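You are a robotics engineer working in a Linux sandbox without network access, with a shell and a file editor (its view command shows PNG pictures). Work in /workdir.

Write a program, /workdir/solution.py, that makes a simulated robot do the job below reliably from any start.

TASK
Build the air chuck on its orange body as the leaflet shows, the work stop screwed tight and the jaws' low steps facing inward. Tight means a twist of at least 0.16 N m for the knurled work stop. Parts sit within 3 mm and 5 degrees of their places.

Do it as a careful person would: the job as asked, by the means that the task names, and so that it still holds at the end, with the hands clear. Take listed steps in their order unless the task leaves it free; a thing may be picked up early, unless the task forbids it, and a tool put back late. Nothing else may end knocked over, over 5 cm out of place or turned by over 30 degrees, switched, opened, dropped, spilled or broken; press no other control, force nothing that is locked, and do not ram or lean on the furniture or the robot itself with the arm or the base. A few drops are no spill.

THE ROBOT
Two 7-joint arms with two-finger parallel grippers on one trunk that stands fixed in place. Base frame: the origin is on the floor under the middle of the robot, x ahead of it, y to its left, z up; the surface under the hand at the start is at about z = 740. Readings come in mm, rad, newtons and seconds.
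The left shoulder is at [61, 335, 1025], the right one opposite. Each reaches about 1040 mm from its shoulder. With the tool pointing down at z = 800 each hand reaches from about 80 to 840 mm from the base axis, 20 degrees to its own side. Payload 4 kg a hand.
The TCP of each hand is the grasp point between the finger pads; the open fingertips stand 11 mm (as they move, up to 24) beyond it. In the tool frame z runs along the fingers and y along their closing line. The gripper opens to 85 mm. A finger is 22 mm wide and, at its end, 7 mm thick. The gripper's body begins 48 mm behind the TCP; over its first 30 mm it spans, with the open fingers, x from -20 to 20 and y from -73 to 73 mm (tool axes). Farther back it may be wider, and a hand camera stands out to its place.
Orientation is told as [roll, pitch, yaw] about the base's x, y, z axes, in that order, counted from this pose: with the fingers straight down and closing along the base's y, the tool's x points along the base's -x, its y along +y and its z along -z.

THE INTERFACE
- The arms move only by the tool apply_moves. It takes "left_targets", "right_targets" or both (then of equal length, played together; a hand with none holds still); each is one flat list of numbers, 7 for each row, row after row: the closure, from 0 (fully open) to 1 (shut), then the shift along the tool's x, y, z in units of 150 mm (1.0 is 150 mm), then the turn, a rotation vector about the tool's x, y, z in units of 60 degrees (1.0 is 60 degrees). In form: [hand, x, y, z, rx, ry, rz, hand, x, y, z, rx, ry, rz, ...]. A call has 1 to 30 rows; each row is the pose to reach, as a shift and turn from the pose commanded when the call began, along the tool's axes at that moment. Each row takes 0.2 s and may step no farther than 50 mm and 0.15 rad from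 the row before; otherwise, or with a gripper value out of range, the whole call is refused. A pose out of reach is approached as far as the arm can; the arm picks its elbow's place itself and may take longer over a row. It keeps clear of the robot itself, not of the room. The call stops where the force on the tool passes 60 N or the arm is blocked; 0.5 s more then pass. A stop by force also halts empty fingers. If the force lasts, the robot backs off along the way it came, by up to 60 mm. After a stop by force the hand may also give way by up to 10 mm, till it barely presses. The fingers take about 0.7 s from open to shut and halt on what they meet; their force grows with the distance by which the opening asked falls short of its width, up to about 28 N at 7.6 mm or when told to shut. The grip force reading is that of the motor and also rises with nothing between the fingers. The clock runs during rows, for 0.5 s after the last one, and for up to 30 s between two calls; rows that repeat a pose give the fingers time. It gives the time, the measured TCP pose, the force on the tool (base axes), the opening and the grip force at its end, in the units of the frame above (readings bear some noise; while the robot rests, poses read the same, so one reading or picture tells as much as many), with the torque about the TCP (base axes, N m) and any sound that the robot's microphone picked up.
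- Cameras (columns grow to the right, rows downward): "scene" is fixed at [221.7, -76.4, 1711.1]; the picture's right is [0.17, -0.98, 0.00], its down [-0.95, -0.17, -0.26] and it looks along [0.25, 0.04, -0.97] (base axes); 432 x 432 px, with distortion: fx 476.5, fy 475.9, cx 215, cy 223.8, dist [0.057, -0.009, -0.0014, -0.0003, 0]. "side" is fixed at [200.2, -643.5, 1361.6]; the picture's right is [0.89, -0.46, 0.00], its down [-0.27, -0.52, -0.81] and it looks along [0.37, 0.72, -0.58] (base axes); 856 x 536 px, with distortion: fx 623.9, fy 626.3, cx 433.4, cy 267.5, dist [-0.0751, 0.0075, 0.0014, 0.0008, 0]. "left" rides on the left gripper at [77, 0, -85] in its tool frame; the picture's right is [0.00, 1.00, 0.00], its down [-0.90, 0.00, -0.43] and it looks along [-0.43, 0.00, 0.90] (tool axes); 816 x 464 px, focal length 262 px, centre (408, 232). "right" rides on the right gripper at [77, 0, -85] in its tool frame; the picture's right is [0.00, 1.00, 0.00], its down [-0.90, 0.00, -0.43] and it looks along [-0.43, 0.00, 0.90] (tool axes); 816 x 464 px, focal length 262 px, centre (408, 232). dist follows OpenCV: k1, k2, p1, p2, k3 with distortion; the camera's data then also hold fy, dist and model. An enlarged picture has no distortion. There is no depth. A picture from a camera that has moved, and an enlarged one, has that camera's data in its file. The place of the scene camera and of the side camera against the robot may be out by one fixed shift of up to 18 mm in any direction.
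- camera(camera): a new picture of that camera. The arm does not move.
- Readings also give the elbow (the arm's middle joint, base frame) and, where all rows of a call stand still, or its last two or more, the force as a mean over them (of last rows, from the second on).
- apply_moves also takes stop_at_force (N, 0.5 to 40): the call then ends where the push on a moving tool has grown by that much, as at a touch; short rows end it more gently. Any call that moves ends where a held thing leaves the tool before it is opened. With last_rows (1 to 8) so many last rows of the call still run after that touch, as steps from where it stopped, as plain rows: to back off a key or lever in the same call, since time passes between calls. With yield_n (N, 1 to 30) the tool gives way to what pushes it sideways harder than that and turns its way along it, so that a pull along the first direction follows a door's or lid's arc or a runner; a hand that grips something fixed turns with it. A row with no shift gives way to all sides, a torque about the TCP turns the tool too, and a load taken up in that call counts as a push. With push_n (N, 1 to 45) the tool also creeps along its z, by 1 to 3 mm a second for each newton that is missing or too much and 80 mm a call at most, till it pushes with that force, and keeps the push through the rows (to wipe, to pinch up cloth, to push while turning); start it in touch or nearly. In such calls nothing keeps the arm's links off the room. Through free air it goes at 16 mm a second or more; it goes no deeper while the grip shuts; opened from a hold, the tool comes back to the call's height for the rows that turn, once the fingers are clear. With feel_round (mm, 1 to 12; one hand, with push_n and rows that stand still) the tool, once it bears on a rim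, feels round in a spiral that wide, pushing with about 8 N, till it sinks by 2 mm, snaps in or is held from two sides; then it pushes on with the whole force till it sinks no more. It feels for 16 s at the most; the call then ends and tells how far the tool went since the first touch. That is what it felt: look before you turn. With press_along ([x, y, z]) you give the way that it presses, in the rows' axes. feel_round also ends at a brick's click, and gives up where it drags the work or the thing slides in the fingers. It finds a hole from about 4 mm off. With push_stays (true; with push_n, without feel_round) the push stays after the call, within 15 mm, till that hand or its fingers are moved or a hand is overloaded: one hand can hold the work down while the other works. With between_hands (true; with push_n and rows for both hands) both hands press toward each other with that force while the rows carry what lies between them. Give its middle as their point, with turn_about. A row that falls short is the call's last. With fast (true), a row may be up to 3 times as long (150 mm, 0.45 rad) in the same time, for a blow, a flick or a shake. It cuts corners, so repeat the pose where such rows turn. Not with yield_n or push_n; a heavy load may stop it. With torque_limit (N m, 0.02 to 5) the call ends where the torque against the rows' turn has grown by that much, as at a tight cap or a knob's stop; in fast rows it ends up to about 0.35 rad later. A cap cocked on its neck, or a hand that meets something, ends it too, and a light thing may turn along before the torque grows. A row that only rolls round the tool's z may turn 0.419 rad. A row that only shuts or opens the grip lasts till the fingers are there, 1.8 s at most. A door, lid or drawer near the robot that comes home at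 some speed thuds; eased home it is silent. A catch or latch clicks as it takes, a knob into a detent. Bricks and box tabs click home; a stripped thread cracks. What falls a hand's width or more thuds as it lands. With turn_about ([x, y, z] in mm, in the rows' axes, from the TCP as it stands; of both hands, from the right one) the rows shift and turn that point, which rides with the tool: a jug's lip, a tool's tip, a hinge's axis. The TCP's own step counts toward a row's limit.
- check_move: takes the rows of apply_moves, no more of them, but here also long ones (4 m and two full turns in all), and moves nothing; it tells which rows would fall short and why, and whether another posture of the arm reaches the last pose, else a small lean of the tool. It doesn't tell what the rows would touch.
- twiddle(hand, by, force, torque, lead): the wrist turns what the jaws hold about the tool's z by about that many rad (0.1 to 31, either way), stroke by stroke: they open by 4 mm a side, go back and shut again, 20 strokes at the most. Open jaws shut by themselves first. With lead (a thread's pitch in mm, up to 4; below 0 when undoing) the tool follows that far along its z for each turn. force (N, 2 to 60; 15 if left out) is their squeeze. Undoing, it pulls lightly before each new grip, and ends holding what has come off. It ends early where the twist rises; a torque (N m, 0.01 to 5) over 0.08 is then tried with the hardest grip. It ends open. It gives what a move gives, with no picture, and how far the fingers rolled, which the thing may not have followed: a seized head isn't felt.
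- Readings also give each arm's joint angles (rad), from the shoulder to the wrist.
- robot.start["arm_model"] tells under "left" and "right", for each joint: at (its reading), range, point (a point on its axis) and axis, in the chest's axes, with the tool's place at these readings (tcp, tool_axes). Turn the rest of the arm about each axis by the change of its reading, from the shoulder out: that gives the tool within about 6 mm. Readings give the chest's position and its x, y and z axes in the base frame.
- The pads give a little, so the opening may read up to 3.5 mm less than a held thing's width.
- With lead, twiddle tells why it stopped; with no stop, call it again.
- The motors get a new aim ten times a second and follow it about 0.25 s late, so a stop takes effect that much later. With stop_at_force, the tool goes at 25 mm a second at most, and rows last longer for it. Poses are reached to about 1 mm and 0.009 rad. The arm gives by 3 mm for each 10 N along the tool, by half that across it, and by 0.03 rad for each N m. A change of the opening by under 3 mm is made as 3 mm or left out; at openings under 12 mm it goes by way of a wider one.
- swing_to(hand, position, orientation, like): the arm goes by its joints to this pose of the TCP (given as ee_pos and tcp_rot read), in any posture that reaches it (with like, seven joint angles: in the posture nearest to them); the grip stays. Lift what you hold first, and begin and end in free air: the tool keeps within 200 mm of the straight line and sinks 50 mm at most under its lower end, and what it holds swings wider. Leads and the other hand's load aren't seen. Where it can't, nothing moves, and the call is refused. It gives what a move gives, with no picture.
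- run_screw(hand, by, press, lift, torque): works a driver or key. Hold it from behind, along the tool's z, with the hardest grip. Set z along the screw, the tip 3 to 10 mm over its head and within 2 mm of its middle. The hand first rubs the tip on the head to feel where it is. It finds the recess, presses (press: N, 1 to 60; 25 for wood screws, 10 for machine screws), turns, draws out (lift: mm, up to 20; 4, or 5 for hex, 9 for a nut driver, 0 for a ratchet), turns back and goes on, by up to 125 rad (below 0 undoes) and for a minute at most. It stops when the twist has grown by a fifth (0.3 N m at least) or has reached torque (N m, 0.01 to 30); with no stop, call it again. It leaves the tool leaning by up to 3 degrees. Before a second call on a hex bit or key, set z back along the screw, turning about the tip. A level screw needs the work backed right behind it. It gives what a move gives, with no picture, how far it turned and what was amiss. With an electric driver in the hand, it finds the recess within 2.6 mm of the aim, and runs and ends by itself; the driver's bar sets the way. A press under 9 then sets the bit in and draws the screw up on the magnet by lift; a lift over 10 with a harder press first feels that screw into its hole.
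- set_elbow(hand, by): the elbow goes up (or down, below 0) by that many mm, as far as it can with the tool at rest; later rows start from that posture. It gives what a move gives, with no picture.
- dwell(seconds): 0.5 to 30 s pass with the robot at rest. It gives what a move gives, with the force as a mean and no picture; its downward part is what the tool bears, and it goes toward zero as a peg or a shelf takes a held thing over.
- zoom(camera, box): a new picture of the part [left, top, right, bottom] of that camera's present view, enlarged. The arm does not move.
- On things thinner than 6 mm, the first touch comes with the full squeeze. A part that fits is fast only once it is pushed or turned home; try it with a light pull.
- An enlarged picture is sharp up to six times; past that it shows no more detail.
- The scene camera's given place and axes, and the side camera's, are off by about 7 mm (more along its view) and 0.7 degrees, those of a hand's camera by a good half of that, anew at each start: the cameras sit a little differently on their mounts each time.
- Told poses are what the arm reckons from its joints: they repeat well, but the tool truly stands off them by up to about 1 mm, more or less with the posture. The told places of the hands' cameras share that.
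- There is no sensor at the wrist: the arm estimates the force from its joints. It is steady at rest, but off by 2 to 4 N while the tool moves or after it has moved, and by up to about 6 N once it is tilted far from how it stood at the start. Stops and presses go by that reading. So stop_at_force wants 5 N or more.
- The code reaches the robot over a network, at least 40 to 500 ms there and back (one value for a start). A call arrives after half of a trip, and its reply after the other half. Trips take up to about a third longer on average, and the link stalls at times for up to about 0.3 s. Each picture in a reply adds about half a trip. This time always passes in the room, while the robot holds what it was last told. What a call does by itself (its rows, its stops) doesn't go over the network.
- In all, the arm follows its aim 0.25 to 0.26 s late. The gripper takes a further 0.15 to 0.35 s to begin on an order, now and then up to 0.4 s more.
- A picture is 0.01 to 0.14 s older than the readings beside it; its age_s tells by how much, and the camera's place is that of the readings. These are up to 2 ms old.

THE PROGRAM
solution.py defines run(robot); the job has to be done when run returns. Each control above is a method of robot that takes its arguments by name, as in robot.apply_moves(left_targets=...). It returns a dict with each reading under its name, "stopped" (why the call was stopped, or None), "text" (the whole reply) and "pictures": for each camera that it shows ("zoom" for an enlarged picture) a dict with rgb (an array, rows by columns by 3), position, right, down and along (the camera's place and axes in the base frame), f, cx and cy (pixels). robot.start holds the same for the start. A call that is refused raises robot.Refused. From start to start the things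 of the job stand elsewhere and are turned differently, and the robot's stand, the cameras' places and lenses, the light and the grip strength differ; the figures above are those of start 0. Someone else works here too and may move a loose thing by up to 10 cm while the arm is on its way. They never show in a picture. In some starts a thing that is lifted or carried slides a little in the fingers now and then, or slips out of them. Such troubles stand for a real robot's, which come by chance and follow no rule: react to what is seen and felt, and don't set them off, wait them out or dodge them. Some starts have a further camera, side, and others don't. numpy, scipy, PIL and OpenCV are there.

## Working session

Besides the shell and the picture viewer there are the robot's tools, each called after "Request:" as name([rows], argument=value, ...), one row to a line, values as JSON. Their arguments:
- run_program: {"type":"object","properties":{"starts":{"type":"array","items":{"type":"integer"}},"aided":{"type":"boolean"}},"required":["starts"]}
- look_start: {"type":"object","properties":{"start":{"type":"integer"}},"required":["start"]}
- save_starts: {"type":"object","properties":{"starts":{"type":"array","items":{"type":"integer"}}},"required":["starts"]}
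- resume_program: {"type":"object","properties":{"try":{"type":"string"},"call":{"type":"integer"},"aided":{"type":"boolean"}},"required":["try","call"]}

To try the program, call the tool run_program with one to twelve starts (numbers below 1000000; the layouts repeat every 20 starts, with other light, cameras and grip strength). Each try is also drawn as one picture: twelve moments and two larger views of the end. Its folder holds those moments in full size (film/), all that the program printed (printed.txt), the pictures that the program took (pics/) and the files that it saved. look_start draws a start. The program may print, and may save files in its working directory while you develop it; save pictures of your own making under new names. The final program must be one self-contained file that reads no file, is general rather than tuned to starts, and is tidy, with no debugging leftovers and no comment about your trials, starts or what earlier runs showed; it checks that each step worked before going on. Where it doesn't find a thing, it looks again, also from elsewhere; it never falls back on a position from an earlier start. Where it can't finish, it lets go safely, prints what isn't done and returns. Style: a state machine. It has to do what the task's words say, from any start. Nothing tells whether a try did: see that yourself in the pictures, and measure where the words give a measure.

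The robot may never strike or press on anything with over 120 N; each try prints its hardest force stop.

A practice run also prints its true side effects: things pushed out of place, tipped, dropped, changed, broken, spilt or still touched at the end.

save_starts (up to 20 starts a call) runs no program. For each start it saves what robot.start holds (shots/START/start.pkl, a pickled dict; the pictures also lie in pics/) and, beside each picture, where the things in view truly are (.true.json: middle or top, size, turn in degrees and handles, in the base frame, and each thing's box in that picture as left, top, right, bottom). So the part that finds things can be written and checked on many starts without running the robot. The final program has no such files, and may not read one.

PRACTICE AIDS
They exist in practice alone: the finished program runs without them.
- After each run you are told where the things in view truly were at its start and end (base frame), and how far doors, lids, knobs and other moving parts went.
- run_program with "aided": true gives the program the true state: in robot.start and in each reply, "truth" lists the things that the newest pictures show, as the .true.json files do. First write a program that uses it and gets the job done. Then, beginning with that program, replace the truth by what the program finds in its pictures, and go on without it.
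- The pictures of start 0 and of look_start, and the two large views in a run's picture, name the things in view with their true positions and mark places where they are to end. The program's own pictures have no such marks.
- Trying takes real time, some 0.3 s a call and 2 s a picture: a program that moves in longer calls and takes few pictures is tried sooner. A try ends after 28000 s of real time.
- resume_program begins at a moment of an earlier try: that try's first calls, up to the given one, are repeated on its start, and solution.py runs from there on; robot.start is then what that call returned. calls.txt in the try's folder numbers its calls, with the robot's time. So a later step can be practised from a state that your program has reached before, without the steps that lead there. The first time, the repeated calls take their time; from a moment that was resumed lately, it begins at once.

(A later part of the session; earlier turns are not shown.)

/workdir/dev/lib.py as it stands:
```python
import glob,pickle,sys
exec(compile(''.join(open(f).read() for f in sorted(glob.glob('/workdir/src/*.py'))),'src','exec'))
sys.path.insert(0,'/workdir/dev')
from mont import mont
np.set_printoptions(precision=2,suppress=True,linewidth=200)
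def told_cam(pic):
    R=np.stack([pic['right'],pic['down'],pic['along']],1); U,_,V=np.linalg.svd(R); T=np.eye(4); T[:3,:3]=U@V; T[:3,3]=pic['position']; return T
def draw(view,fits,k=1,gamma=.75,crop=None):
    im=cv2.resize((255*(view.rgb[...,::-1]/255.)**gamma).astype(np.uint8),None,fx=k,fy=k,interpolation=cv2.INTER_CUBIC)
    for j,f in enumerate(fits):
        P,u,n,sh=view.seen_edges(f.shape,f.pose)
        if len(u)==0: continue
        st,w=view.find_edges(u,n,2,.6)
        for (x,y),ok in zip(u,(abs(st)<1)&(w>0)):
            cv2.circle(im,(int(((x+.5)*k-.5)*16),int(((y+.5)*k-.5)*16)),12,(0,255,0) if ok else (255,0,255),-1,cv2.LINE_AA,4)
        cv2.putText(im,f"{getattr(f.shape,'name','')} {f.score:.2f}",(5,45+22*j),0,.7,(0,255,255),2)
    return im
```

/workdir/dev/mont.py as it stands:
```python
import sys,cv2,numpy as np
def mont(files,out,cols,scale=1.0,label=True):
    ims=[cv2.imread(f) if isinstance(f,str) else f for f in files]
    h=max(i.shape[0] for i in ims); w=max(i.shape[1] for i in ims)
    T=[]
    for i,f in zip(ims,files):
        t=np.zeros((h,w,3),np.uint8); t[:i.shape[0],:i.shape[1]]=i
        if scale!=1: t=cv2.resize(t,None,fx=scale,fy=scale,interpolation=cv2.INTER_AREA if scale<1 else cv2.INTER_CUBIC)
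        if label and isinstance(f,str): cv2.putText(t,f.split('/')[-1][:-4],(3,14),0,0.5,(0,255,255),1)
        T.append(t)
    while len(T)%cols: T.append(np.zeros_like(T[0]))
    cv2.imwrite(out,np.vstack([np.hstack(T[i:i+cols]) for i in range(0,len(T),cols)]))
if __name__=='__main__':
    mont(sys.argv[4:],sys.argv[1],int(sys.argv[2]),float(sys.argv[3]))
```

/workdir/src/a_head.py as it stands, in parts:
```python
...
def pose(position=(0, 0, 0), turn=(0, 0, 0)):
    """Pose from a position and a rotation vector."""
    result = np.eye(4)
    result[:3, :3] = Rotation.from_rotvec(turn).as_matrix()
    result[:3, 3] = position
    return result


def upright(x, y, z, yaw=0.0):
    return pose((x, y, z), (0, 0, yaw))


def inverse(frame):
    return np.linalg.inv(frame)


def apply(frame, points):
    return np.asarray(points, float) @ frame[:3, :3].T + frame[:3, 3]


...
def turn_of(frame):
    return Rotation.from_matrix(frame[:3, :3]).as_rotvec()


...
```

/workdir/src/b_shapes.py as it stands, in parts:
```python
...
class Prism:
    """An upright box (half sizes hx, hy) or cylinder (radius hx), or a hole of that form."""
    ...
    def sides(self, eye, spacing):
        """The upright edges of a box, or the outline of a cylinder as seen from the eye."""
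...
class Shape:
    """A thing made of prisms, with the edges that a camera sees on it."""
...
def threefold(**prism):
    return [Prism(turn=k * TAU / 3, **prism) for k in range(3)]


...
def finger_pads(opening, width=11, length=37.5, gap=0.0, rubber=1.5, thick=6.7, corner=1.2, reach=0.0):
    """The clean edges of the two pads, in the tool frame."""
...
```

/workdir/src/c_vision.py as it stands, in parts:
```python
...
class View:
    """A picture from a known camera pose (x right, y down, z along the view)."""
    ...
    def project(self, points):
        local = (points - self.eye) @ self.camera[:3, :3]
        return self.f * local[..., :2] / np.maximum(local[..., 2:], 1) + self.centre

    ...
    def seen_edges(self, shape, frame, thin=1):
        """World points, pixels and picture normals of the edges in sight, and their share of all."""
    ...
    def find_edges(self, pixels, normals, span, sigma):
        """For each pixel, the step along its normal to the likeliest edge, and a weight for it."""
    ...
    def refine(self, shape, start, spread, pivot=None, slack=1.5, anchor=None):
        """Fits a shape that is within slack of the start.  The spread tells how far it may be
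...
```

```bash
cd /workdir; cat > dev/dims.py <<'EOF'
from lib import *
def fit_dims(build,par,views,sig,spans=(4,3,2,2,2,2),tol=.4,psig=.5):
    """views: list of [View, pose0, extra]; per-view pose change has prior sig"""
    keys=list(par); p0=np.array([par[k] for k in keys],float); p=p0.copy(); ch=np.zeros((len(views),6)); sig=np.array(sig)
    def alledges(sh,eye):
        return sh.rims if isinstance(sh,Wire) else np.vstack([sh.rims]+[q.sides(eye,sh.spacing) for q in sh.solids])
    for span in spans:
        n=len(p)+6*len(views); rows=[]
        for i,(v,T0,ex) in enumerate(views):
            sh=build(*ex,**dict(zip(keys,p))); T=T0@pose(ch[i,3:],ch[i,:3]); eye=apply(inverse(T),v.eye)
            W,u,nr,_=v.seen_edges(sh,T); E=apply(T,alledges(sh,eye)[:,:3]); ix=np.array([np.argmin(((E-w)**2).sum(1)) for w in W])
            st,w=v.find_edges(u,nr,span,.6); J=np.zeros((len(u),n))
            for k in range(len(p)):
                q=p.copy(); q[k]+=1e-5; E2=alledges(build(*ex,**dict(zip(keys,q))),eye)
                if len(E2)==len(E): J[:,k]=((v.project(apply(T,E2[ix,:3]))-u)*nr).sum(1)/1e-5
            for k in range(6):
                c=ch[i].copy(); c[k]+=1e-5; T2=T0@pose(c[3:],c[:3])
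                J[:,len(p)+6*i+k]=((v.project(apply(T2@inverse(T),W))-u)*nr).sum(1)/1e-5
            rows.append((J,st,w))
        J,st,w=[np.concatenate([r[j] for r in rows]) for j in range(3)]
        S=np.diag(1/np.r_[[psig]*len(p),np.tile(sig,len(views))]**2); cur=np.r_[p-p0,ch.ravel()]; d=np.zeros(n)
        for t in (span*.6,span*.4,span*.25,tol,tol):
            ww=w/(1+((st-J@d)/t)**2)**2/(4*t*t); d=np.linalg.solve(J.T@(J*ww[:,None])+S,J.T@(ww*st)-S@cur)
        p+=d[:len(p)]; ch+=d[len(p):].reshape(-1,6)
    print({k:round(float(a),3) for k,a in zip(keys,p)},'inl',np.mean((abs(st)<1)&(w>0)))
    return dict(zip(keys,p)),ch
if __name__=='__main__':
    from base import rpy2R
    L=pickle.load(open('runs/005_start0/log.pkl','rb')); x,idx=pickle.load(open('tmp/ba2.pkl','rb'))
    def mk(l,k='zoom'):
        d=x[idx[l['hand']]]; return View(l[k],told_cam(l[k])@pose(d[3:],d[:3]))
    def views(name,sh):
        out=[]
        for l in L:
            if l['name']==name:
                v=mk(l); p=x[idx['p'+name]]; out.append([v,v.refine(sh,upright(p[0],p[1],740.5,p[3]),[.002,.002,.1,2,2,.3]).pose,()])
        return out
    sg=[.001,.001,.01,.3,.3,.1]
    fit_dims(lambda R,t,b,rh,ch,H:Shape('',[Prism(0,H,R,top=t,bottom=b),Prism(0,H,rh,top=ch,bottom=.8,hole=True)],0),dict(R=16,t=.45,b=.45,rh=4.32,ch=.42,H=14),views('stop',WORK_STOP),sg)
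    fit_dims(lambda R,h,t,b,r,t2,H,rh,ch,hx,hy,xc,cw,bw:Shape('',[Prism(0,h,R,top=t,bottom=b),Prism(h,H,r,top=t2),Prism(0,H,rh,top=ch,bottom=.8,hole=True),*threefold(z0=0,z1=h,hx=hx,hy=hy,x=xc,top=cw,bottom=bw,hole=True)],1,2.2),
       dict(R=57.85,h=5.1,t=.4,b=.4,r=16.9,t2=.4,H=24,rh=10.39,ch=.35,hx=12.5,hy=7.52,xc=37.9,cw=.35,bw=.8),views('cover',COVER),sg,spans=(2,2,2,2),psig=.2)
    NOM=pose((76.8,0,-85.3)); NOM[:3,:3]=np.array([[0,1,0],[-.9021,0,-.4315],[-.4315,0,.9021]]).T
    V=[]
    for l in L:
        if l['name']=='fingers' and l['w']>5:
            d=x[idx[l['hand']]]; v=View(l['zoom'],NOM@pose(d[3:],d[:3])); f=v.refine(finger_pads(l['w']),np.eye(4),[.002]*3+[2,2,2],slack=2); print(l['hand'],l['w'],f.score,f.pose[:3,3])
            V.append([v,f.pose,(l['w'],)])
    par,ch=fit_dims(finger_pads,dict(width=11,length=37.5,gap=0.0,rubber=1.5,thick=6.7,corner=1.2),V,[.002]*3+[1,1,1],spans=(8,6,5,4,3,2,2,2))
    ims=[]
    for (v,T,ex),c in zip(V,ch):
        T=T@pose(c[3:],c[:3]); print(ex,T[:3,3],turn_of(T)*1e3); ims.append(draw(v,[Fit(finger_pads(*ex,**par),T)],gamma=.6))
    mont(ims[::2],'tmp/m.png',2,1)
EOF
python3 dev/dims.py
```

```text
{'R': 15.976, 't': 0.413, 'b': 0.596, 'rh': 4.321, 'ch': 0.41, 'H': 13.959} inl 0.8548314606741573
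{'R': 57.512, 'h': 5.054, 't': 0.0, 'b': 0.219, 'r': 16.967, 't2': 0.447, 'H': 23.979, 'rh': 10.415, 'ch': 0.296, 'hx': 12.779, 'hy': 7.793, 'xc': 37.885, 'cw': 0.062, 'bw': 0.597} inl 0.8922990285794734
left 85.2 0.7989122271537781 [-0.16  0.06  0.11]
left 51.2 0.8489349484443665 [-0.05  0.08  1.22]
left 25.2 0.8135135173797607 [0.22 0.11 0.74]
left 17.2 0.745945930480957 [0.36 0.12 0.53]
right 85.2 0.8114901185035706 [-0.26  0.1  -0.38]
right 51.2 0.9243243336677551 [-0.27  0.11  1.22]
right 25.2 0.9243243336677551 [-0.16  0.11  0.92]
right 17.2 0.9189189076423645 [-0.31  0.11  0.96]
{'width': 10.969, 'length': 37.386, 'gap': 0.063, 'rubber': 1.628, 'thick': 6.68, 'corner': 1.341} inl 0.9344993141289437
(85.2,) [-0.26  0.06  0.07] [ 0.68 -1.46  0.54]
(51.2,) [-0.23  0.07  1.28] [-0.45 -1.05  0.63]
(25.2,) [-0.17  0.08  1.03] [-0.28 -1.82  0.38]
(17.2,) [-0.2   0.08  1.02] [-0.19 -1.46  0.66]
(85.2,) [-0.38  0.1  -0.41] [ 0.4  -0.66  0.18]
(51.2,) [-0.41  0.11  1.31] [0.16 0.17 0.65]
(25.2,) [-0.48  0.11  1.2 ] [ 0.02 -0.41  0.68]
(17.2,) [-0.59  0.11  1.29] [-0.08  0.34  0.8 ]
```

View /workdir/tmp/m.png

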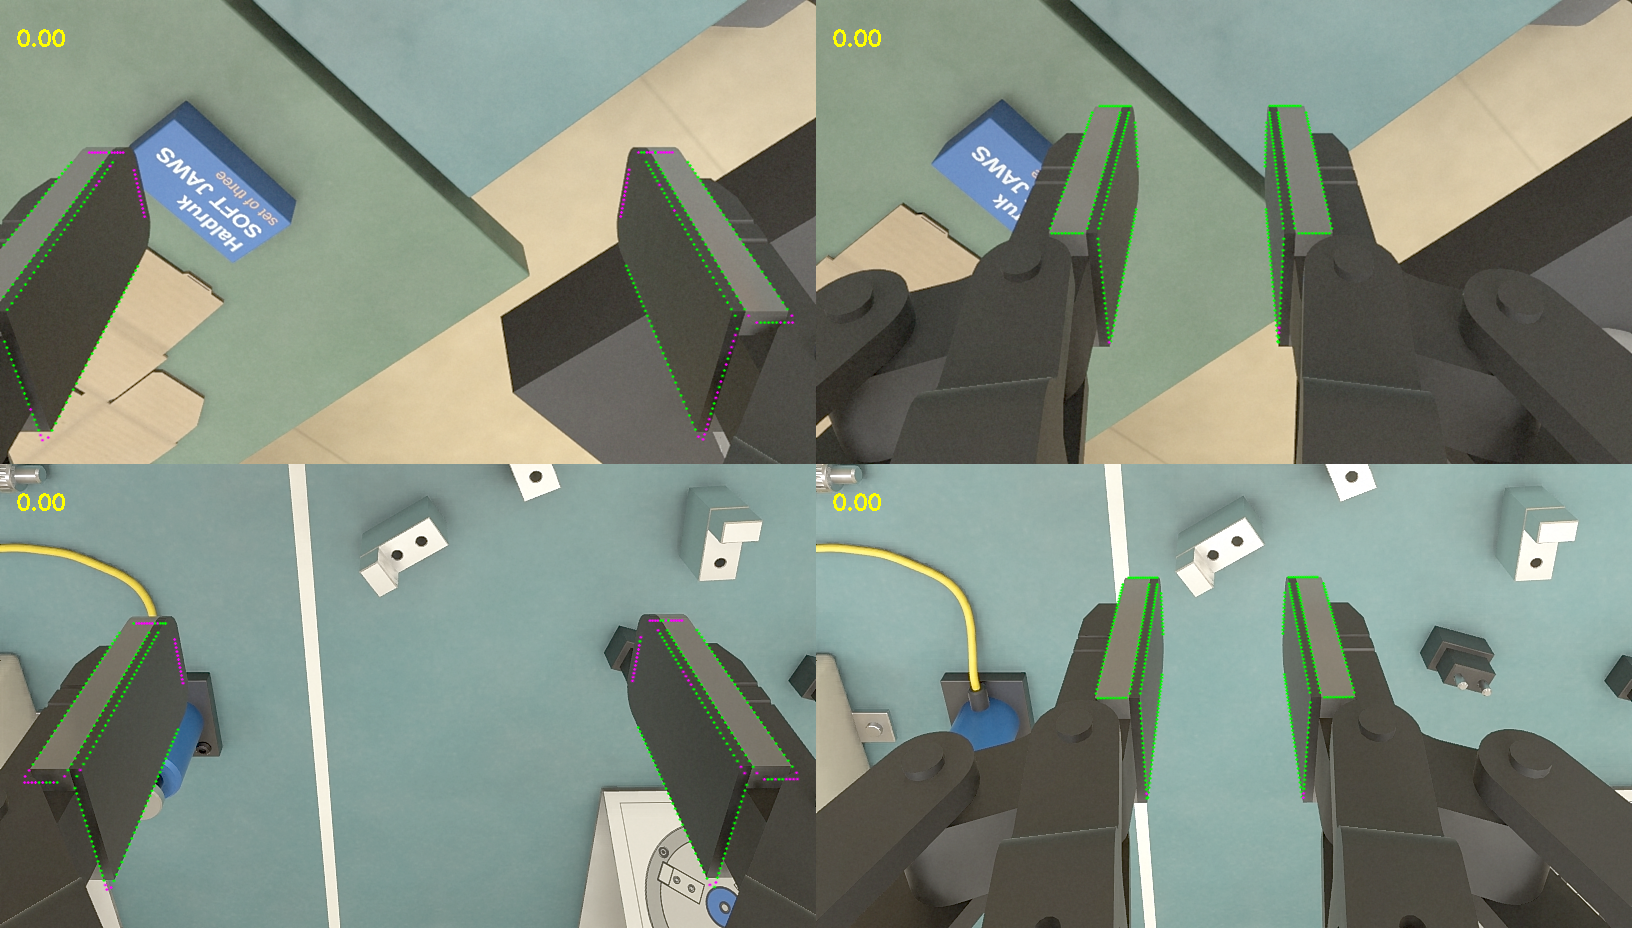

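```bash
cd /workdir && ls -R src dev && cat src/a_head.py src/b_shapes.py
```

```text
dev:
ba.py
ba2.py
base.py
dims.py
geo.py
lib.py
mont.py
show.py
t1.py
t2.py
t3.py
t4.py

src:
a_head.py
b_shapes.py
c_vision.py
"""Builds the air chuck: piston, master jaws, cover, work stop, top jaws.

Every part is found by fitting its edge model to pictures of the hand cameras, measured again
between the fingers, set down under a force limit and checked in its place.  Lengths are in mm,
angles in rad, and a pose is a 4 x 4 matrix in the base frame.
"""
from dataclasses import dataclass

import cv2
import numpy as np
from scipy.optimize import least_squares
from scipy.spatial.transform import Rotation

TAU = 2 * np.pi


# ------------------------------------------------------------------------------------- poses

def pose(position=(0, 0, 0), turn=(0, 0, 0)):
    """Pose from a position and a rotation vector."""
    result = np.eye(4)
    result[:3, :3] = Rotation.from_rotvec(turn).as_matrix()
    result[:3, 3] = position
    return result


def upright(x, y, z, yaw=0.0):
    return pose((x, y, z), (0, 0, yaw))


def inverse(frame):
    return np.linalg.inv(frame)


def apply(frame, points):
    return np.asarray(points, float) @ frame[:3, :3].T + frame[:3, 3]


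def shifted(frame, by):
    return pose(by) @ frame


def turn_of(frame):
    return Rotation.from_matrix(frame[:3, :3]).as_rotvec()


def yaw_of(frame):
    """Twist about the vertical of a roughly upright pose."""
    return np.arctan2(frame[1, 0] - frame[0, 1], frame[0, 0] + frame[1, 1])


def tilt_of(frame):
    return np.arccos(np.clip(frame[2, 2], -1, 1))


def wrap(angle, period=TAU):
    return (angle + period / 2) % period - period / 2


def norm(vector):
    return float(np.linalg.norm(vector))


def unit(vectors):
    return vectors / np.maximum(np.linalg.norm(vectors, axis=-1, keepdims=True), 1e-9)


# ------------------------------------------------------------------------------------ shapes

def segment(start, end, spacing):
    """Points along a straight edge, each followed by its tangent."""
    start, end = np.array(start, float), np.array(end, float)
    count = max(2, int(norm(end - start) / spacing))
    points = start + np.outer(np.arange(1, count + 1) / (count + 1), end - start)
    return np.hstack([points, np.tile(unit(end - start), (count, 1))])


@dataclass
class Prism:
    """An upright box (half sizes hx, hy) or cylinder (radius hx), or a hole of that form."""
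    z0: float
    z1: float
    hx: float
    hy: float = None
    x: float = 0.0
    y: float = 0.0
    top: float = 0.0        # chamfers
    bottom: float = 0.0
    hole: bool = False
    turn: float = 0.0       # about the shape's axis

    def __post_init__(self):
        self.frame = upright(0, 0, 0, self.turn) @ pose((self.x, self.y, 0))
        self.unframe = inverse(self.frame)

    def distance(self, points):
        """Signed distance, negative inside."""
        x, y, z = np.moveaxis(apply(self.unframe, points), -1, 0)
        if self.hy is None:
            side = np.hypot(x, y) - self.hx
        else:
            side = np.maximum(abs(x) - self.hx, abs(y) - self.hy)
        bevel = np.maximum(0, np.maximum(z - self.z1 + self.top, self.z0 + self.bottom - z))
        if self.hole:
            return np.maximum(side - bevel, np.maximum(z - self.z1 - 0.5, self.z0 - z - self.bottom))
        return np.maximum(side + bevel, np.maximum(z - self.z1, self.z0 - z))

    def placed(self, edges):
        return np.hstack([apply(self.frame, edges[:, :3]), edges[:, 3:] @ self.frame[:3, :3].T])

    def outline(self, grow, z, spacing):
        hx = self.hx + grow
        if self.hy is None:
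            angle = np.linspace(0, TAU, max(16, int(TAU * hx / spacing)), endpoint=False)
            cos, sin = np.cos(angle), np.sin(angle)
            return self.placed(np.c_[hx * cos, hx * sin, z + 0 * cos, -sin, cos, 0 * cos])
        hy = self.hy + grow
        corners = [(hx, hy, z), (-hx, hy, z), (-hx, -hy, z), (hx, -hy, z)]
        return self.placed(np.vstack([segment(corners[i - 1], corners[i], spacing) for i in range(4)]))

    def rims(self, spacing):
        sign = 1 if self.hole else -1
        levels = {(0, self.z1 - self.top), (sign * self.top, self.z1),
                  (0, self.z0 + self.bottom), (sign * self.bottom, self.z0)}
        return np.vstack([self.outline(grow, z, spacing) for grow, z in sorted(levels)])

    def sides(self, eye, spacing):
        """The upright edges of a box, or the outline of a cylinder as seen from the eye."""
        if self.hy is None:
            ex, ey, _ = apply(self.unframe, eye)
            half = np.arccos(min(1, self.hx / max(np.hypot(ex, ey), 1e-6)))
            angles = np.arctan2(ey, ex) + np.array([-half, half])
            feet = self.hx * np.c_[np.cos(angles), np.sin(angles)]
        else:
            feet = [(i * self.hx, j * self.hy) for i in (-1, 1) for j in (-1, 1)]
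        return self.placed(np.vstack([segment((*foot, self.z0 + self.bottom), (*foot, self.z1 - self.top), spacing)
                                      for foot in feet]))

    def hides(self, points, eye, margin):
        """Which points have this prism, grown sideways by the margin, between them and the eye."""
        start = apply(self.unframe, points)
        way = apply(self.unframe, eye) - start
        way[abs(way) < 1e-9] = 1e-9
        slabs = [(2, self.z0, self.z1)]
        near, far = np.zeros(len(start)), np.ones(len(start))
        if self.hy is None:
            length = (way[:, :2] ** 2).sum(1)
            middle = -(start[:, :2] * way[:, :2]).sum(1) / length
            square = middle ** 2 - ((start[:, :2] ** 2).sum(1) - (self.hx + margin) ** 2) / length
            half = np.sqrt(np.maximum(square, 0))
            near, far = np.maximum(near, middle - half), np.minimum(far, middle + half)
        else:
            slabs += [(0, -self.hx - margin, self.hx + margin), (1, -self.hy - margin, self.hy + margin)]
        for axis, low, high in slabs:
            a, b = (low - start[:, axis]) / way[:, axis], (high - start[:, axis]) / way[:, axis]
            near, far = np.maximum(near, np.minimum(a, b)), np.minimum(far, np.maximum(a, b))
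        return (far - near) * np.linalg.norm(way, axis=1) > 1.2


class Shape:
    """A thing made of prisms, with the edges that a camera sees on it."""
    SIGHT = np.r_[0.4, 0.8, 1.3, np.arange(2, 12, 1.0), np.arange(12, 70, 2.0)]

    def __init__(self, name, prisms, period=TAU, spacing=1.3, lines=()):
        self.name, self.period, self.spacing = name, period, spacing     # period 0: round
        self.solids = [prism for prism in prisms if not prism.hole]
        self.holes = [prism for prism in prisms if prism.hole]
        rims = np.vstack([prism.rims(spacing) for prism in prisms] + list(lines))
        self.rims = rims[self.on_an_edge(rims[:, :3])]
        self.height = max(prism.z1 for prism in self.solids)
        self.middle = np.array([0, 0, self.height / 2])
        self.radius = np.linalg.norm(self.rims[:, :3] - self.middle, axis=1).max()

    def distance(self, points):
        result = np.min([prism.distance(points) for prism in self.solids], axis=0)
        for hole in self.holes:
            result = np.maximum(result, -hole.distance(points))
        return result

    def on_an_edge(self, points):
        """Leaves out the rims that lie buried where two prisms meet."""
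        around = points[:, None] + 0.15 * np.vstack([np.eye(3), -np.eye(3)])
        distance = self.distance(around)
        return (distance.max(1) > 0.05) & (distance.min(1) < 0.05)

    def edges(self, eye, thin=1):
        """Points and tangents of the edges that the shape does not hide from the eye itself."""
        edges = np.vstack([self.rims] + [prism.sides(eye, self.spacing) for prism in self.solids])[::thin]
        sight = edges[:, None, :3] + unit(eye - edges[:, :3])[:, None] * self.SIGHT[:, None]
        return edges[self.distance(sight).min(1) > -0.06]


def threefold(**prism):
    return [Prism(turn=k * TAU / 3, **prism) for k in range(3)]


JAW_CIRCLE = 37.9           # radius of the middles of the pockets
BODY = Shape("orange body", [
    Prism(0, 10.15, 70.85), Prism(10.15, 46, 57.77, top=0.8), Prism(46, 77.25, 4.08, top=1.05),
    Prism(30.05, 46, 15.9, top=0.85, hole=True),
    *threefold(z0=30.1, z1=46, hx=15.94, hy=10.26, x=JAW_CIRCLE, top=0.87, hole=True)], TAU / 3, 2.6)
PISTON = Shape("piston", [
    Prism(0, 15.85, 15.58, top=0.4, bottom=0.85), Prism(15.85, 37, 9.99, top=0.4),
    Prism(0, 37, 4.33, top=0.4, bottom=0.8, hole=True)], 0,
    lines=[Prism(0, 0, 15.58).outline(0, z, 1.3) for z in (6.5, 9.4)])
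MASTER_JAW = Shape("master jaw", [
    Prism(0, 15.63, 15.59, 10, top=0.4, bottom=0.8), Prism(15.63, 30, 12, 7, top=0.8),
    *[Prism(30, 38, 2.51, x=x, top=0.9) for x in (-7, 7)]], np.pi)
COVER = Shape("cover", [
    Prism(0, 5.1, 57.85, top=0.4, bottom=0.4), Prism(5.1, 24, 16.9, top=0.4),
    Prism(0, 24, 10.39, top=0.35, bottom=0.8, hole=True),
    *threefold(z0=0, z1=5.1, hx=12.5, hy=7.52, x=JAW_CIRCLE, top=0.35, bottom=0.8, hole=True)], TAU / 3, 2.2)
WORK_STOP = Shape("work stop", [
    Prism(0, 14, 16, top=0.45, bottom=0.45), Prism(0, 14, 4.32, top=0.42, bottom=0.8, hole=True)], 0)
TOP_JAW = Shape("top jaw", [                     # the high step is toward +x
    Prism(0, 26, 20, 9, top=0.4, bottom=0.8), Prism(26, 40, 5.31, 8.6, x=14.27, top=0.6),
    *[Prism(0, 26, 2.74, x=x, top=0.42, bottom=0.8, hole=True) for x in (-9.98, 4)]])


def tip_reach(opening):
    """How far the fingertips stand beyond the TCP: the fingers swing on 57 mm links."""
    return np.sqrt(57.15 ** 2 - (opening / 2 - 4.9) ** 2) - 33.1


def gripper(opening):
    """The gripper's bulk, in the tool frame."""
    tip, half = tip_reach(opening), opening / 2
    prisms = [Prism(-130, -48, 40, 40)]
    for side in (-1, 1):
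        prisms += [Prism(tip - 37.5, tip, 11, 3.5, y=side * (half + 3.5)),
                   Prism(tip - 40, tip - 7, 8, 6, y=side * (half + 12)),
                   Prism(-70, tip - 42, 20, (76 - half) / 2, y=side * (76 + half) / 2)]
    return Shape("gripper", prisms, spacing=20)


def finger_pads(opening, width=11, length=37.5, gap=0.0, rubber=1.5, thick=6.7, corner=1.2, reach=0.0):
    """The clean edges of the two pads, in the tool frame."""
    tip = tip_reach(opening) + reach
    edges = []
    for side in (-1, 1):
        face, layer, back = (side * (opening / 2 + y) for y in (gap, rubber, thick))
        rear = tip - length
        edges += [segment((width, y, rear), (width, y, tip - 5), 1) for y in (face, layer, back)]
        edges += [segment((width, layer, rear), (width, back, rear), 0.5),
                  segment((width - corner, face, tip - corner), (width - corner, back, tip - corner), 0.5),
                  segment((6, face, tip), (-6, face, tip), 1),
                  segment((-width, face, rear), (-width, face, tip - 5), 1),
                  segment((-width, face, rear), (width, face, rear), 1)]
    return Wire(np.vstack(edges))


class Wire:
    """Edges that are always in sight."""

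    def __init__(self, edges):
        self.rims = edges
        self.middle = edges[:, :3].mean(0)

    def edges(self, eye, thin=1):
        return self.rims[::thin]
```

```bash
cd /workdir && cat src/c_vision.py && cat dev/lib.py dev/base.py dev/t4.py
```

```text
# ------------------------------------------------------------------------------------ vision

@dataclass
class Fit:
    """A shape at a pose, and the share of its edges that a picture bears out."""
    shape: Shape
    pose: np.ndarray
    score: float = 0.0

    @property
    def middle(self):
        return apply(self.pose, self.shape.middle)


class View:
    """A picture from a known camera pose (x right, y down, z along the view)."""

    def __init__(self, picture, camera, screens=()):
        self.rgb, self.f = picture["rgb"], picture["f"]
        self.centre = np.array([picture["cx"], picture["cy"]]) - 0.5
        self.size = np.array(self.rgb.shape[1::-1])
        self.camera, self.eye = camera, camera[:3, 3]
        self.screens = list(screens)            # things that may hide what is looked for
        self.tones = 16 * np.sqrt(self.rgb.astype(np.float32) + 8)
        self.blurs, self.maps = {}, {}

    def project(self, points):
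        local = (points - self.eye) @ self.camera[:3, :3]
        return self.f * local[..., :2] / np.maximum(local[..., 2:], 1) + self.centre

    def scale(self, point):
        """Pixels for a millimetre at that point."""
        return self.f / max((point - self.eye) @ self.camera[:3, 2], 1)

    def on_level(self, pixels, z):
        """Where the rays of these pixels meet a level plane."""
        flat = (np.asarray(pixels) - self.centre) / self.f
        rays = flat @ self.camera[:3, :2].T + self.camera[:3, 2]
        return self.eye + rays * (z - self.eye[2]) / np.minimum(rays[..., 2:], -1e-3)

    def blurred(self, sigma):
        """The smoothed picture, and the slope that its grain alone gives."""
        if sigma not in self.blurs:
            image = cv2.GaussianBlur(self.tones, (0, 0), sigma)
            grain = np.median(np.linalg.norm(image[::4, 2::4] - image[::4, :-2:4], axis=2)) / 2
            self.blurs[sigma] = image, grain
        return self.blurs[sigma]

    def seen_edges(self, shape, frame, thin=1):
        """World points, pixels and picture normals of the edges in sight, and their share of all."""
        edges = shape.edges(apply(inverse(frame), self.eye), thin)
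        points, tangents = apply(frame, edges[:, :3]), edges[:, 3:] @ frame[:3, :3].T
        pixels = self.project(points)
        along = self.project(points + 0.1 * tangents) - pixels
        length = np.linalg.norm(along, axis=1)
        keep = length > 0.02 * self.scale(points.mean(0))
        total = max(keep.sum(), 1)
        keep &= ((pixels > 3) & (pixels < self.size - 4)).all(1)
        for screen in self.screens:
            undo = inverse(screen.pose)
            local, eye = apply(undo, points), apply(undo, self.eye)
            for prism in screen.shape.solids:
                keep &= ~prism.hides(local, eye, 0.0)
        return points[keep], pixels[keep], unit(along[keep])[:, ::-1] * (-1, 1), keep.sum() / total

    def find_edges(self, pixels, normals, span, sigma):
        """For each pixel, the step along its normal to the likeliest edge, and a weight for it."""
        image, grain = self.blurred(sigma)
        steps = np.arange(-span - 1, span + 1.01, 0.5)
        tangents = normals[:, ::-1] * (1, -1) * max(1.0, sigma)
        profile = 0
        for aside in (-1.5, 0, 1.5):
            where = ((pixels + aside * tangents)[:, None] + normals[:, None] * steps[:, None]).astype(np.float32)
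            profile = profile + cv2.remap(image, where[..., 0], where[..., 1], cv2.INTER_LINEAR,
                                          borderMode=cv2.BORDER_REPLICATE) / 3
        slope = np.linalg.norm(profile[:, 2:] - profile[:, :-2], axis=2)
        before, here, after = slope[:, :-2], slope[:, 1:-1], slope[:, 2:]
        floor = max(2.5 * grain, 0.8 / sigma)
        peaks = (here >= before) & (here > after) & (here > np.maximum(floor, 0.1 * slope.max(1, keepdims=True)))
        merit = peaks * np.sqrt(here) * np.exp(-0.5 * (steps[2:-2] / (0.45 * span)) ** 2)
        best = np.arange(len(pixels)), merit.argmax(1)
        bend = np.minimum(before[best] - 2 * here[best] + after[best], -1e-6)
        step = steps[2:-2][best[1]] + np.clip(0.25 * (before[best] - after[best]) / bend, -0.25, 0.25)
        return step, (merit[best] > 0) * np.minimum(1, here[best] / (3 * floor))

    def refine(self, shape, start, spread, pivot=None, slack=1.5, anchor=None):
        """Fits a shape that is within slack of the start.  The spread tells how far it may be
        turned about, and shifted along, the axes of the pivot from the anchor."""
        anchor = start if anchor is None else anchor
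        pivot = pose(apply(anchor, shape.middle)) if pivot is None else pivot
        relative = inverse(pivot) @ start @ inverse(anchor) @ pivot
        change, frame = np.r_[turn_of(relative), relative[:3, 3]], start
        stiffness = np.diag(1 / np.square(spread))
        scale = self.scale(apply(start, shape.middle))
        widest = max(3.0, slack * scale)
        spans = [max(2.0, widest * 0.68 ** k) for k in range(int(np.log(widest / 2) / 0.38) + 3)]
        for span in spans:
            points, pixels, normals, _ = self.seen_edges(shape, frame, 2 if span > 4 else 1)
            if len(points) < 12:
                return Fit(shape, frame)
            step, weight = self.find_edges(pixels, normals, round(span), max(0.6, round(span / 3) / 2))
            local = (points - self.eye) @ self.camera[:3, :3]
            pull = np.c_[normals, -(normals * local[:, :2]).sum(1) / local[:, 2]] * self.f / local[:, 2:]
            pull = pull @ self.camera[:3, :3].T
            jacobian = np.hstack([np.cross(points - apply(pivot, change[3:]), pull) @ pivot[:3, :3],
                                  pull @ pivot[:3, :3]])
            move = np.zeros(6)
            for tolerance in span * np.array([0.8, 0.5, 0.3, 0.25, 0.25]):
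                trust = weight / (1 + ((step - jacobian @ move) / tolerance) ** 2) ** 2 / (4 * tolerance ** 2)
                move = np.linalg.solve(jacobian.T @ (trust[:, None] * jacobian) + stiffness,
                                       jacobian.T @ (trust * step) - stiffness @ change)
            change = change + move
            frame = pivot @ pose(change[3:], change[:3]) @ inverse(pivot) @ anchor
        return Fit(shape, frame, self.score(shape, frame))

    def score(self, shape, frame):
        """The share of the shape's edges in sight that the picture shows."""
        points, pixels, normals, share = self.seen_edges(shape, frame)
        if len(points) < 12:
            return 0.0
        step, weight = self.find_edges(pixels, normals, 2, 0.6)
        return float(np.mean((abs(step) < 1.0) * np.minimum(1, 2 * weight))) * min(1, share / 0.25)

    def edge_maps(self, shrink):
        """The shrunken picture's edge strength in eight directions."""
        if shrink not in self.maps:
            small = cv2.resize(cv2.GaussianBlur(self.tones, (0, 0), 0.6 * shrink), None, fx=1 / shrink,
                               fy=1 / shrink, interpolation=cv2.INTER_LINEAR)
            dx, dy = cv2.Sobel(small, -1, 1, 0) / 8, cv2.Sobel(small, -1, 0, 1) / 8
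            strength = np.sqrt((dx ** 2 + dy ** 2).sum(2)) + 1e-3
            strong = strength / (strength + 5) * strength / cv2.dilate(strength, np.ones((3, 3)))
            self.maps[shrink] = np.stack([
                cv2.GaussianBlur(strong * (np.linalg.norm(dx * np.cos(a) + dy * np.sin(a), axis=2) / strength) ** 6,
                                 (0, 0), 0.8) for a in np.arange(8) * np.pi / 8])
        return self.maps[shrink]

    def slide(self, shape, frame, reach):
        """Slides a guess over its level, up to reach, to where its edges agree best with the picture."""
        middle = apply(frame, shape.middle)
        scale = self.scale(middle)
        shrink = max(1, round(scale * min(shape.radius / 28, 1.4)))
        maps = self.edge_maps(shrink)
        _, pixels, normals, share = self.seen_edges(shape, frame, 3)
        if share < 0.2:
            return Fit(shape, frame)
        count = int(np.ceil(reach * scale / shrink))
        padded = np.pad(maps, ((0, 0), (count, count), (count, count)))
        windows = np.lib.stride_tricks.sliding_window_view(padded, (2 * count + 1,) * 2, axis=(1, 2))
        cells = np.clip(np.round((pixels + 0.5) / shrink - 0.5).astype(int), 0, np.array(maps.shape[:0:-1]) - 1)
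        bins = np.round(np.arctan2(normals[:, 1], normals[:, 0]) / (np.pi / 8)).astype(int) % 8
        votes = windows[bins, cells[:, 1], cells[:, 0]].mean(0)
        row, column = np.unravel_index(votes.argmax(), votes.shape)
        moved = self.on_level(self.project(middle) + shrink * (np.array([column, row]) - count), middle[2])
        return Fit(shape, shifted(frame, moved - middle), float(votes.max()))

    def search(self, guesses, reach, spread, keep=3):
        """The best fit that grows from any of the guesses."""
        slid = sorted((self.slide(guess.shape, guess.pose, reach) for guess in guesses), key=lambda fit: -fit.score)
        fits = [self.refine(fit.shape, fit.pose, spread, slack=max(2.5, fit.shape.radius / 14)) for fit in slid[:keep]]
        return max(fits, key=lambda fit: fit.score)


import glob,pickle,sys
exec(compile(''.join(open(f).read() for f in sorted(glob.glob('/workdir/src/*.py'))),'src','exec'))
sys.path.insert(0,'/workdir/dev')
from mont import mont
np.set_printoptions(precision=2,suppress=True,linewidth=200)
def told_cam(pic):
    R=np.stack([pic['right'],pic['down'],pic['along']],1); U,_,V=np.linalg.svd(R); T=np.eye(4); T[:3,:3]=U@V; T[:3,3]=pic['position']; return T
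def draw(view,fits,k=1,gamma=.75,crop=None):
    im=cv2.resize((255*(view.rgb[...,::-1]/255.)**gamma).astype(np.uint8),None,fx=k,fy=k,interpolation=cv2.INTER_CUBIC)
    for j,f in enumerate(fits):
        P,u,n,sh=view.seen_edges(f.shape,f.pose)
        if len(u)==0: continue
        st,w=view.find_edges(u,n,2,.6)
        for (x,y),ok in zip(u,(abs(st)<1)&(w>0)):
            cv2.circle(im,(int(((x+.5)*k-.5)*16),int(((y+.5)*k-.5)*16)),12,(0,255,0) if ok else (255,0,255),-1,cv2.LINE_AA,4)
        cv2.putText(im,f"{getattr(f.shape,'name','')} {f.score:.2f}",(5,45+22*j),0,.7,(0,255,255),2)
    return im
import numpy as np, cv2, pickle
from scipy.spatial.transform import Rotation as Rot
R0=np.diag([-1.,1,-1])
def rpy2R(r): return Rot.from_euler('xyz',r).as_matrix()@R0
def R2rpy(R): return Rot.from_matrix(R@R0).as_euler('xyz')
def down(yaw,pitch=0,roll=0): return rpy2R([roll,pitch,yaw])
class Arm:
    def __init__(s,robot,hand):
        s.r=robot; s.h=hand; s.last=robot.start
        s.p=np.array(robot.start[hand+'_ee_pos']); s.R=rpy2R(robot.start[hand+'_tcp_rot'])
        s.g=1-min(85,robot.start[hand+'_grip_width'])/85
    def meas(s): return np.array(s.last[s.h+'_ee_pos']), rpy2R(s.last[s.h+'_tcp_rot'])
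    def sync(s): s.p,s.R=s.meas()
    def row(s,p,R,g):
        return [float(np.clip(g,0,1))]+list(s.R.T@(np.array(p)-s.p)/150)+list(Rot.from_matrix(s.R.T@R).as_rotvec()/(np.pi/3))
    def go(s,p=None,R=None,g=None,step=40,rstep=0.14,hold=0,**kw):
        p=s.p if p is None else np.array(p,float); R=s.R if R is None else R; g=s.g if g is None else g
        rv=Rot.from_matrix(s.R.T@R).as_rotvec()
        n=int(max(1,np.ceil(np.linalg.norm(p-s.p)/step),np.ceil(np.linalg.norm(rv)/rstep)))
        P=[(s.p+(p-s.p)*i/n, s.R@Rot.from_rotvec(rv*i/n).as_matrix()) for i in range(1,n+1)]+[(p,R)]*hold
        while P:
            c,P=P[:30],P[30:]
            rows=sum([s.row(a,b,g) for a,b in c],[])
            s.last=s.r.apply_moves(**{s.h+'_targets':[float(x) for x in rows]},**kw)
            s.p,s.R=c[-1]; s.g=g
            mp,mR=s.meas()
            if s.last['stopped'] or np.linalg.norm(mp-s.p)>4 or Rot.from_matrix(mR.T@s.R).magnitude()>0.025:
                print('SHORT',s.last['stopped'],[l for l in s.last['text'].split('\n') if not l.startswith(('left_','right_','chest','clock'))])
                s.sync(); break
        return s.last
    def show(s,tag=''):
        l=s.last; h=s.h
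        print(tag,'t',l['clock'],'cmd',np.round(s.p,1),np.round(R2rpy(s.R),3),'pos',l[h+'_ee_pos'],l[h+'_tcp_rot'],'F',l[h+'_ft_force'],'M',l[h+'_moment'],'w',l[h+'_grip_width'],l[h+'_grip_force'],'q',l[h+'_joint angles'],'stop',l['stopped'])
def proj(pic,P):
    d=np.array(P,float)-pic['position']; z=d@pic['along']
    return np.stack([pic['cx']+pic['f']*(d@pic['right'])/z, pic['cy']+pic.get('fy',pic['f'])*(d@pic['down'])/z],-1)
from lib import *
import time
L=pickle.load(open('runs/005_start0/log.pkl','rb')); x,idx=pickle.load(open('tmp/ba2.pkl','rb'))
SH=dict(body=BODY,piston=PISTON,master=MASTER_JAW,top=TOP_JAW,cover=COVER,stop=WORK_STOP)
ims=[]
for i,l in enumerate(L):
    if l['name']=='fingers': continue
    d=x[idx[l['hand']]]; v=View(l['zoom'],told_cam(l['zoom'])@pose(d[3:],d[:3])); sh=SH[l['name']]; p=x[idx['p'+l['name']]]
    t=time.time()
    yaws=np.arange(0,sh.period,.2) if sh.period else [0]
    f=v.search([Fit(sh,upright(p[0]+5,p[1]-4,741,a)) for a in yaws],12,[.01,.01,.3,10,10,2])
    print(i,l['name'],'%.2f'%f.score,f.pose[:3,3]-p[:3],'%.2f %.2f'%(np.degrees(wrap(yaw_of(f.pose)-p[3],sh.period or 1e-9)),np.degrees(tilt_of(f.pose))),'%.2fs'%(time.time()-t),'grain %.2f'%v.blurred(.6)[1])
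    if i in (2,12,23,44,52,60): ims.append(draw(v,[f]))
mont(ims,'tmp/m.png',2,1)
```

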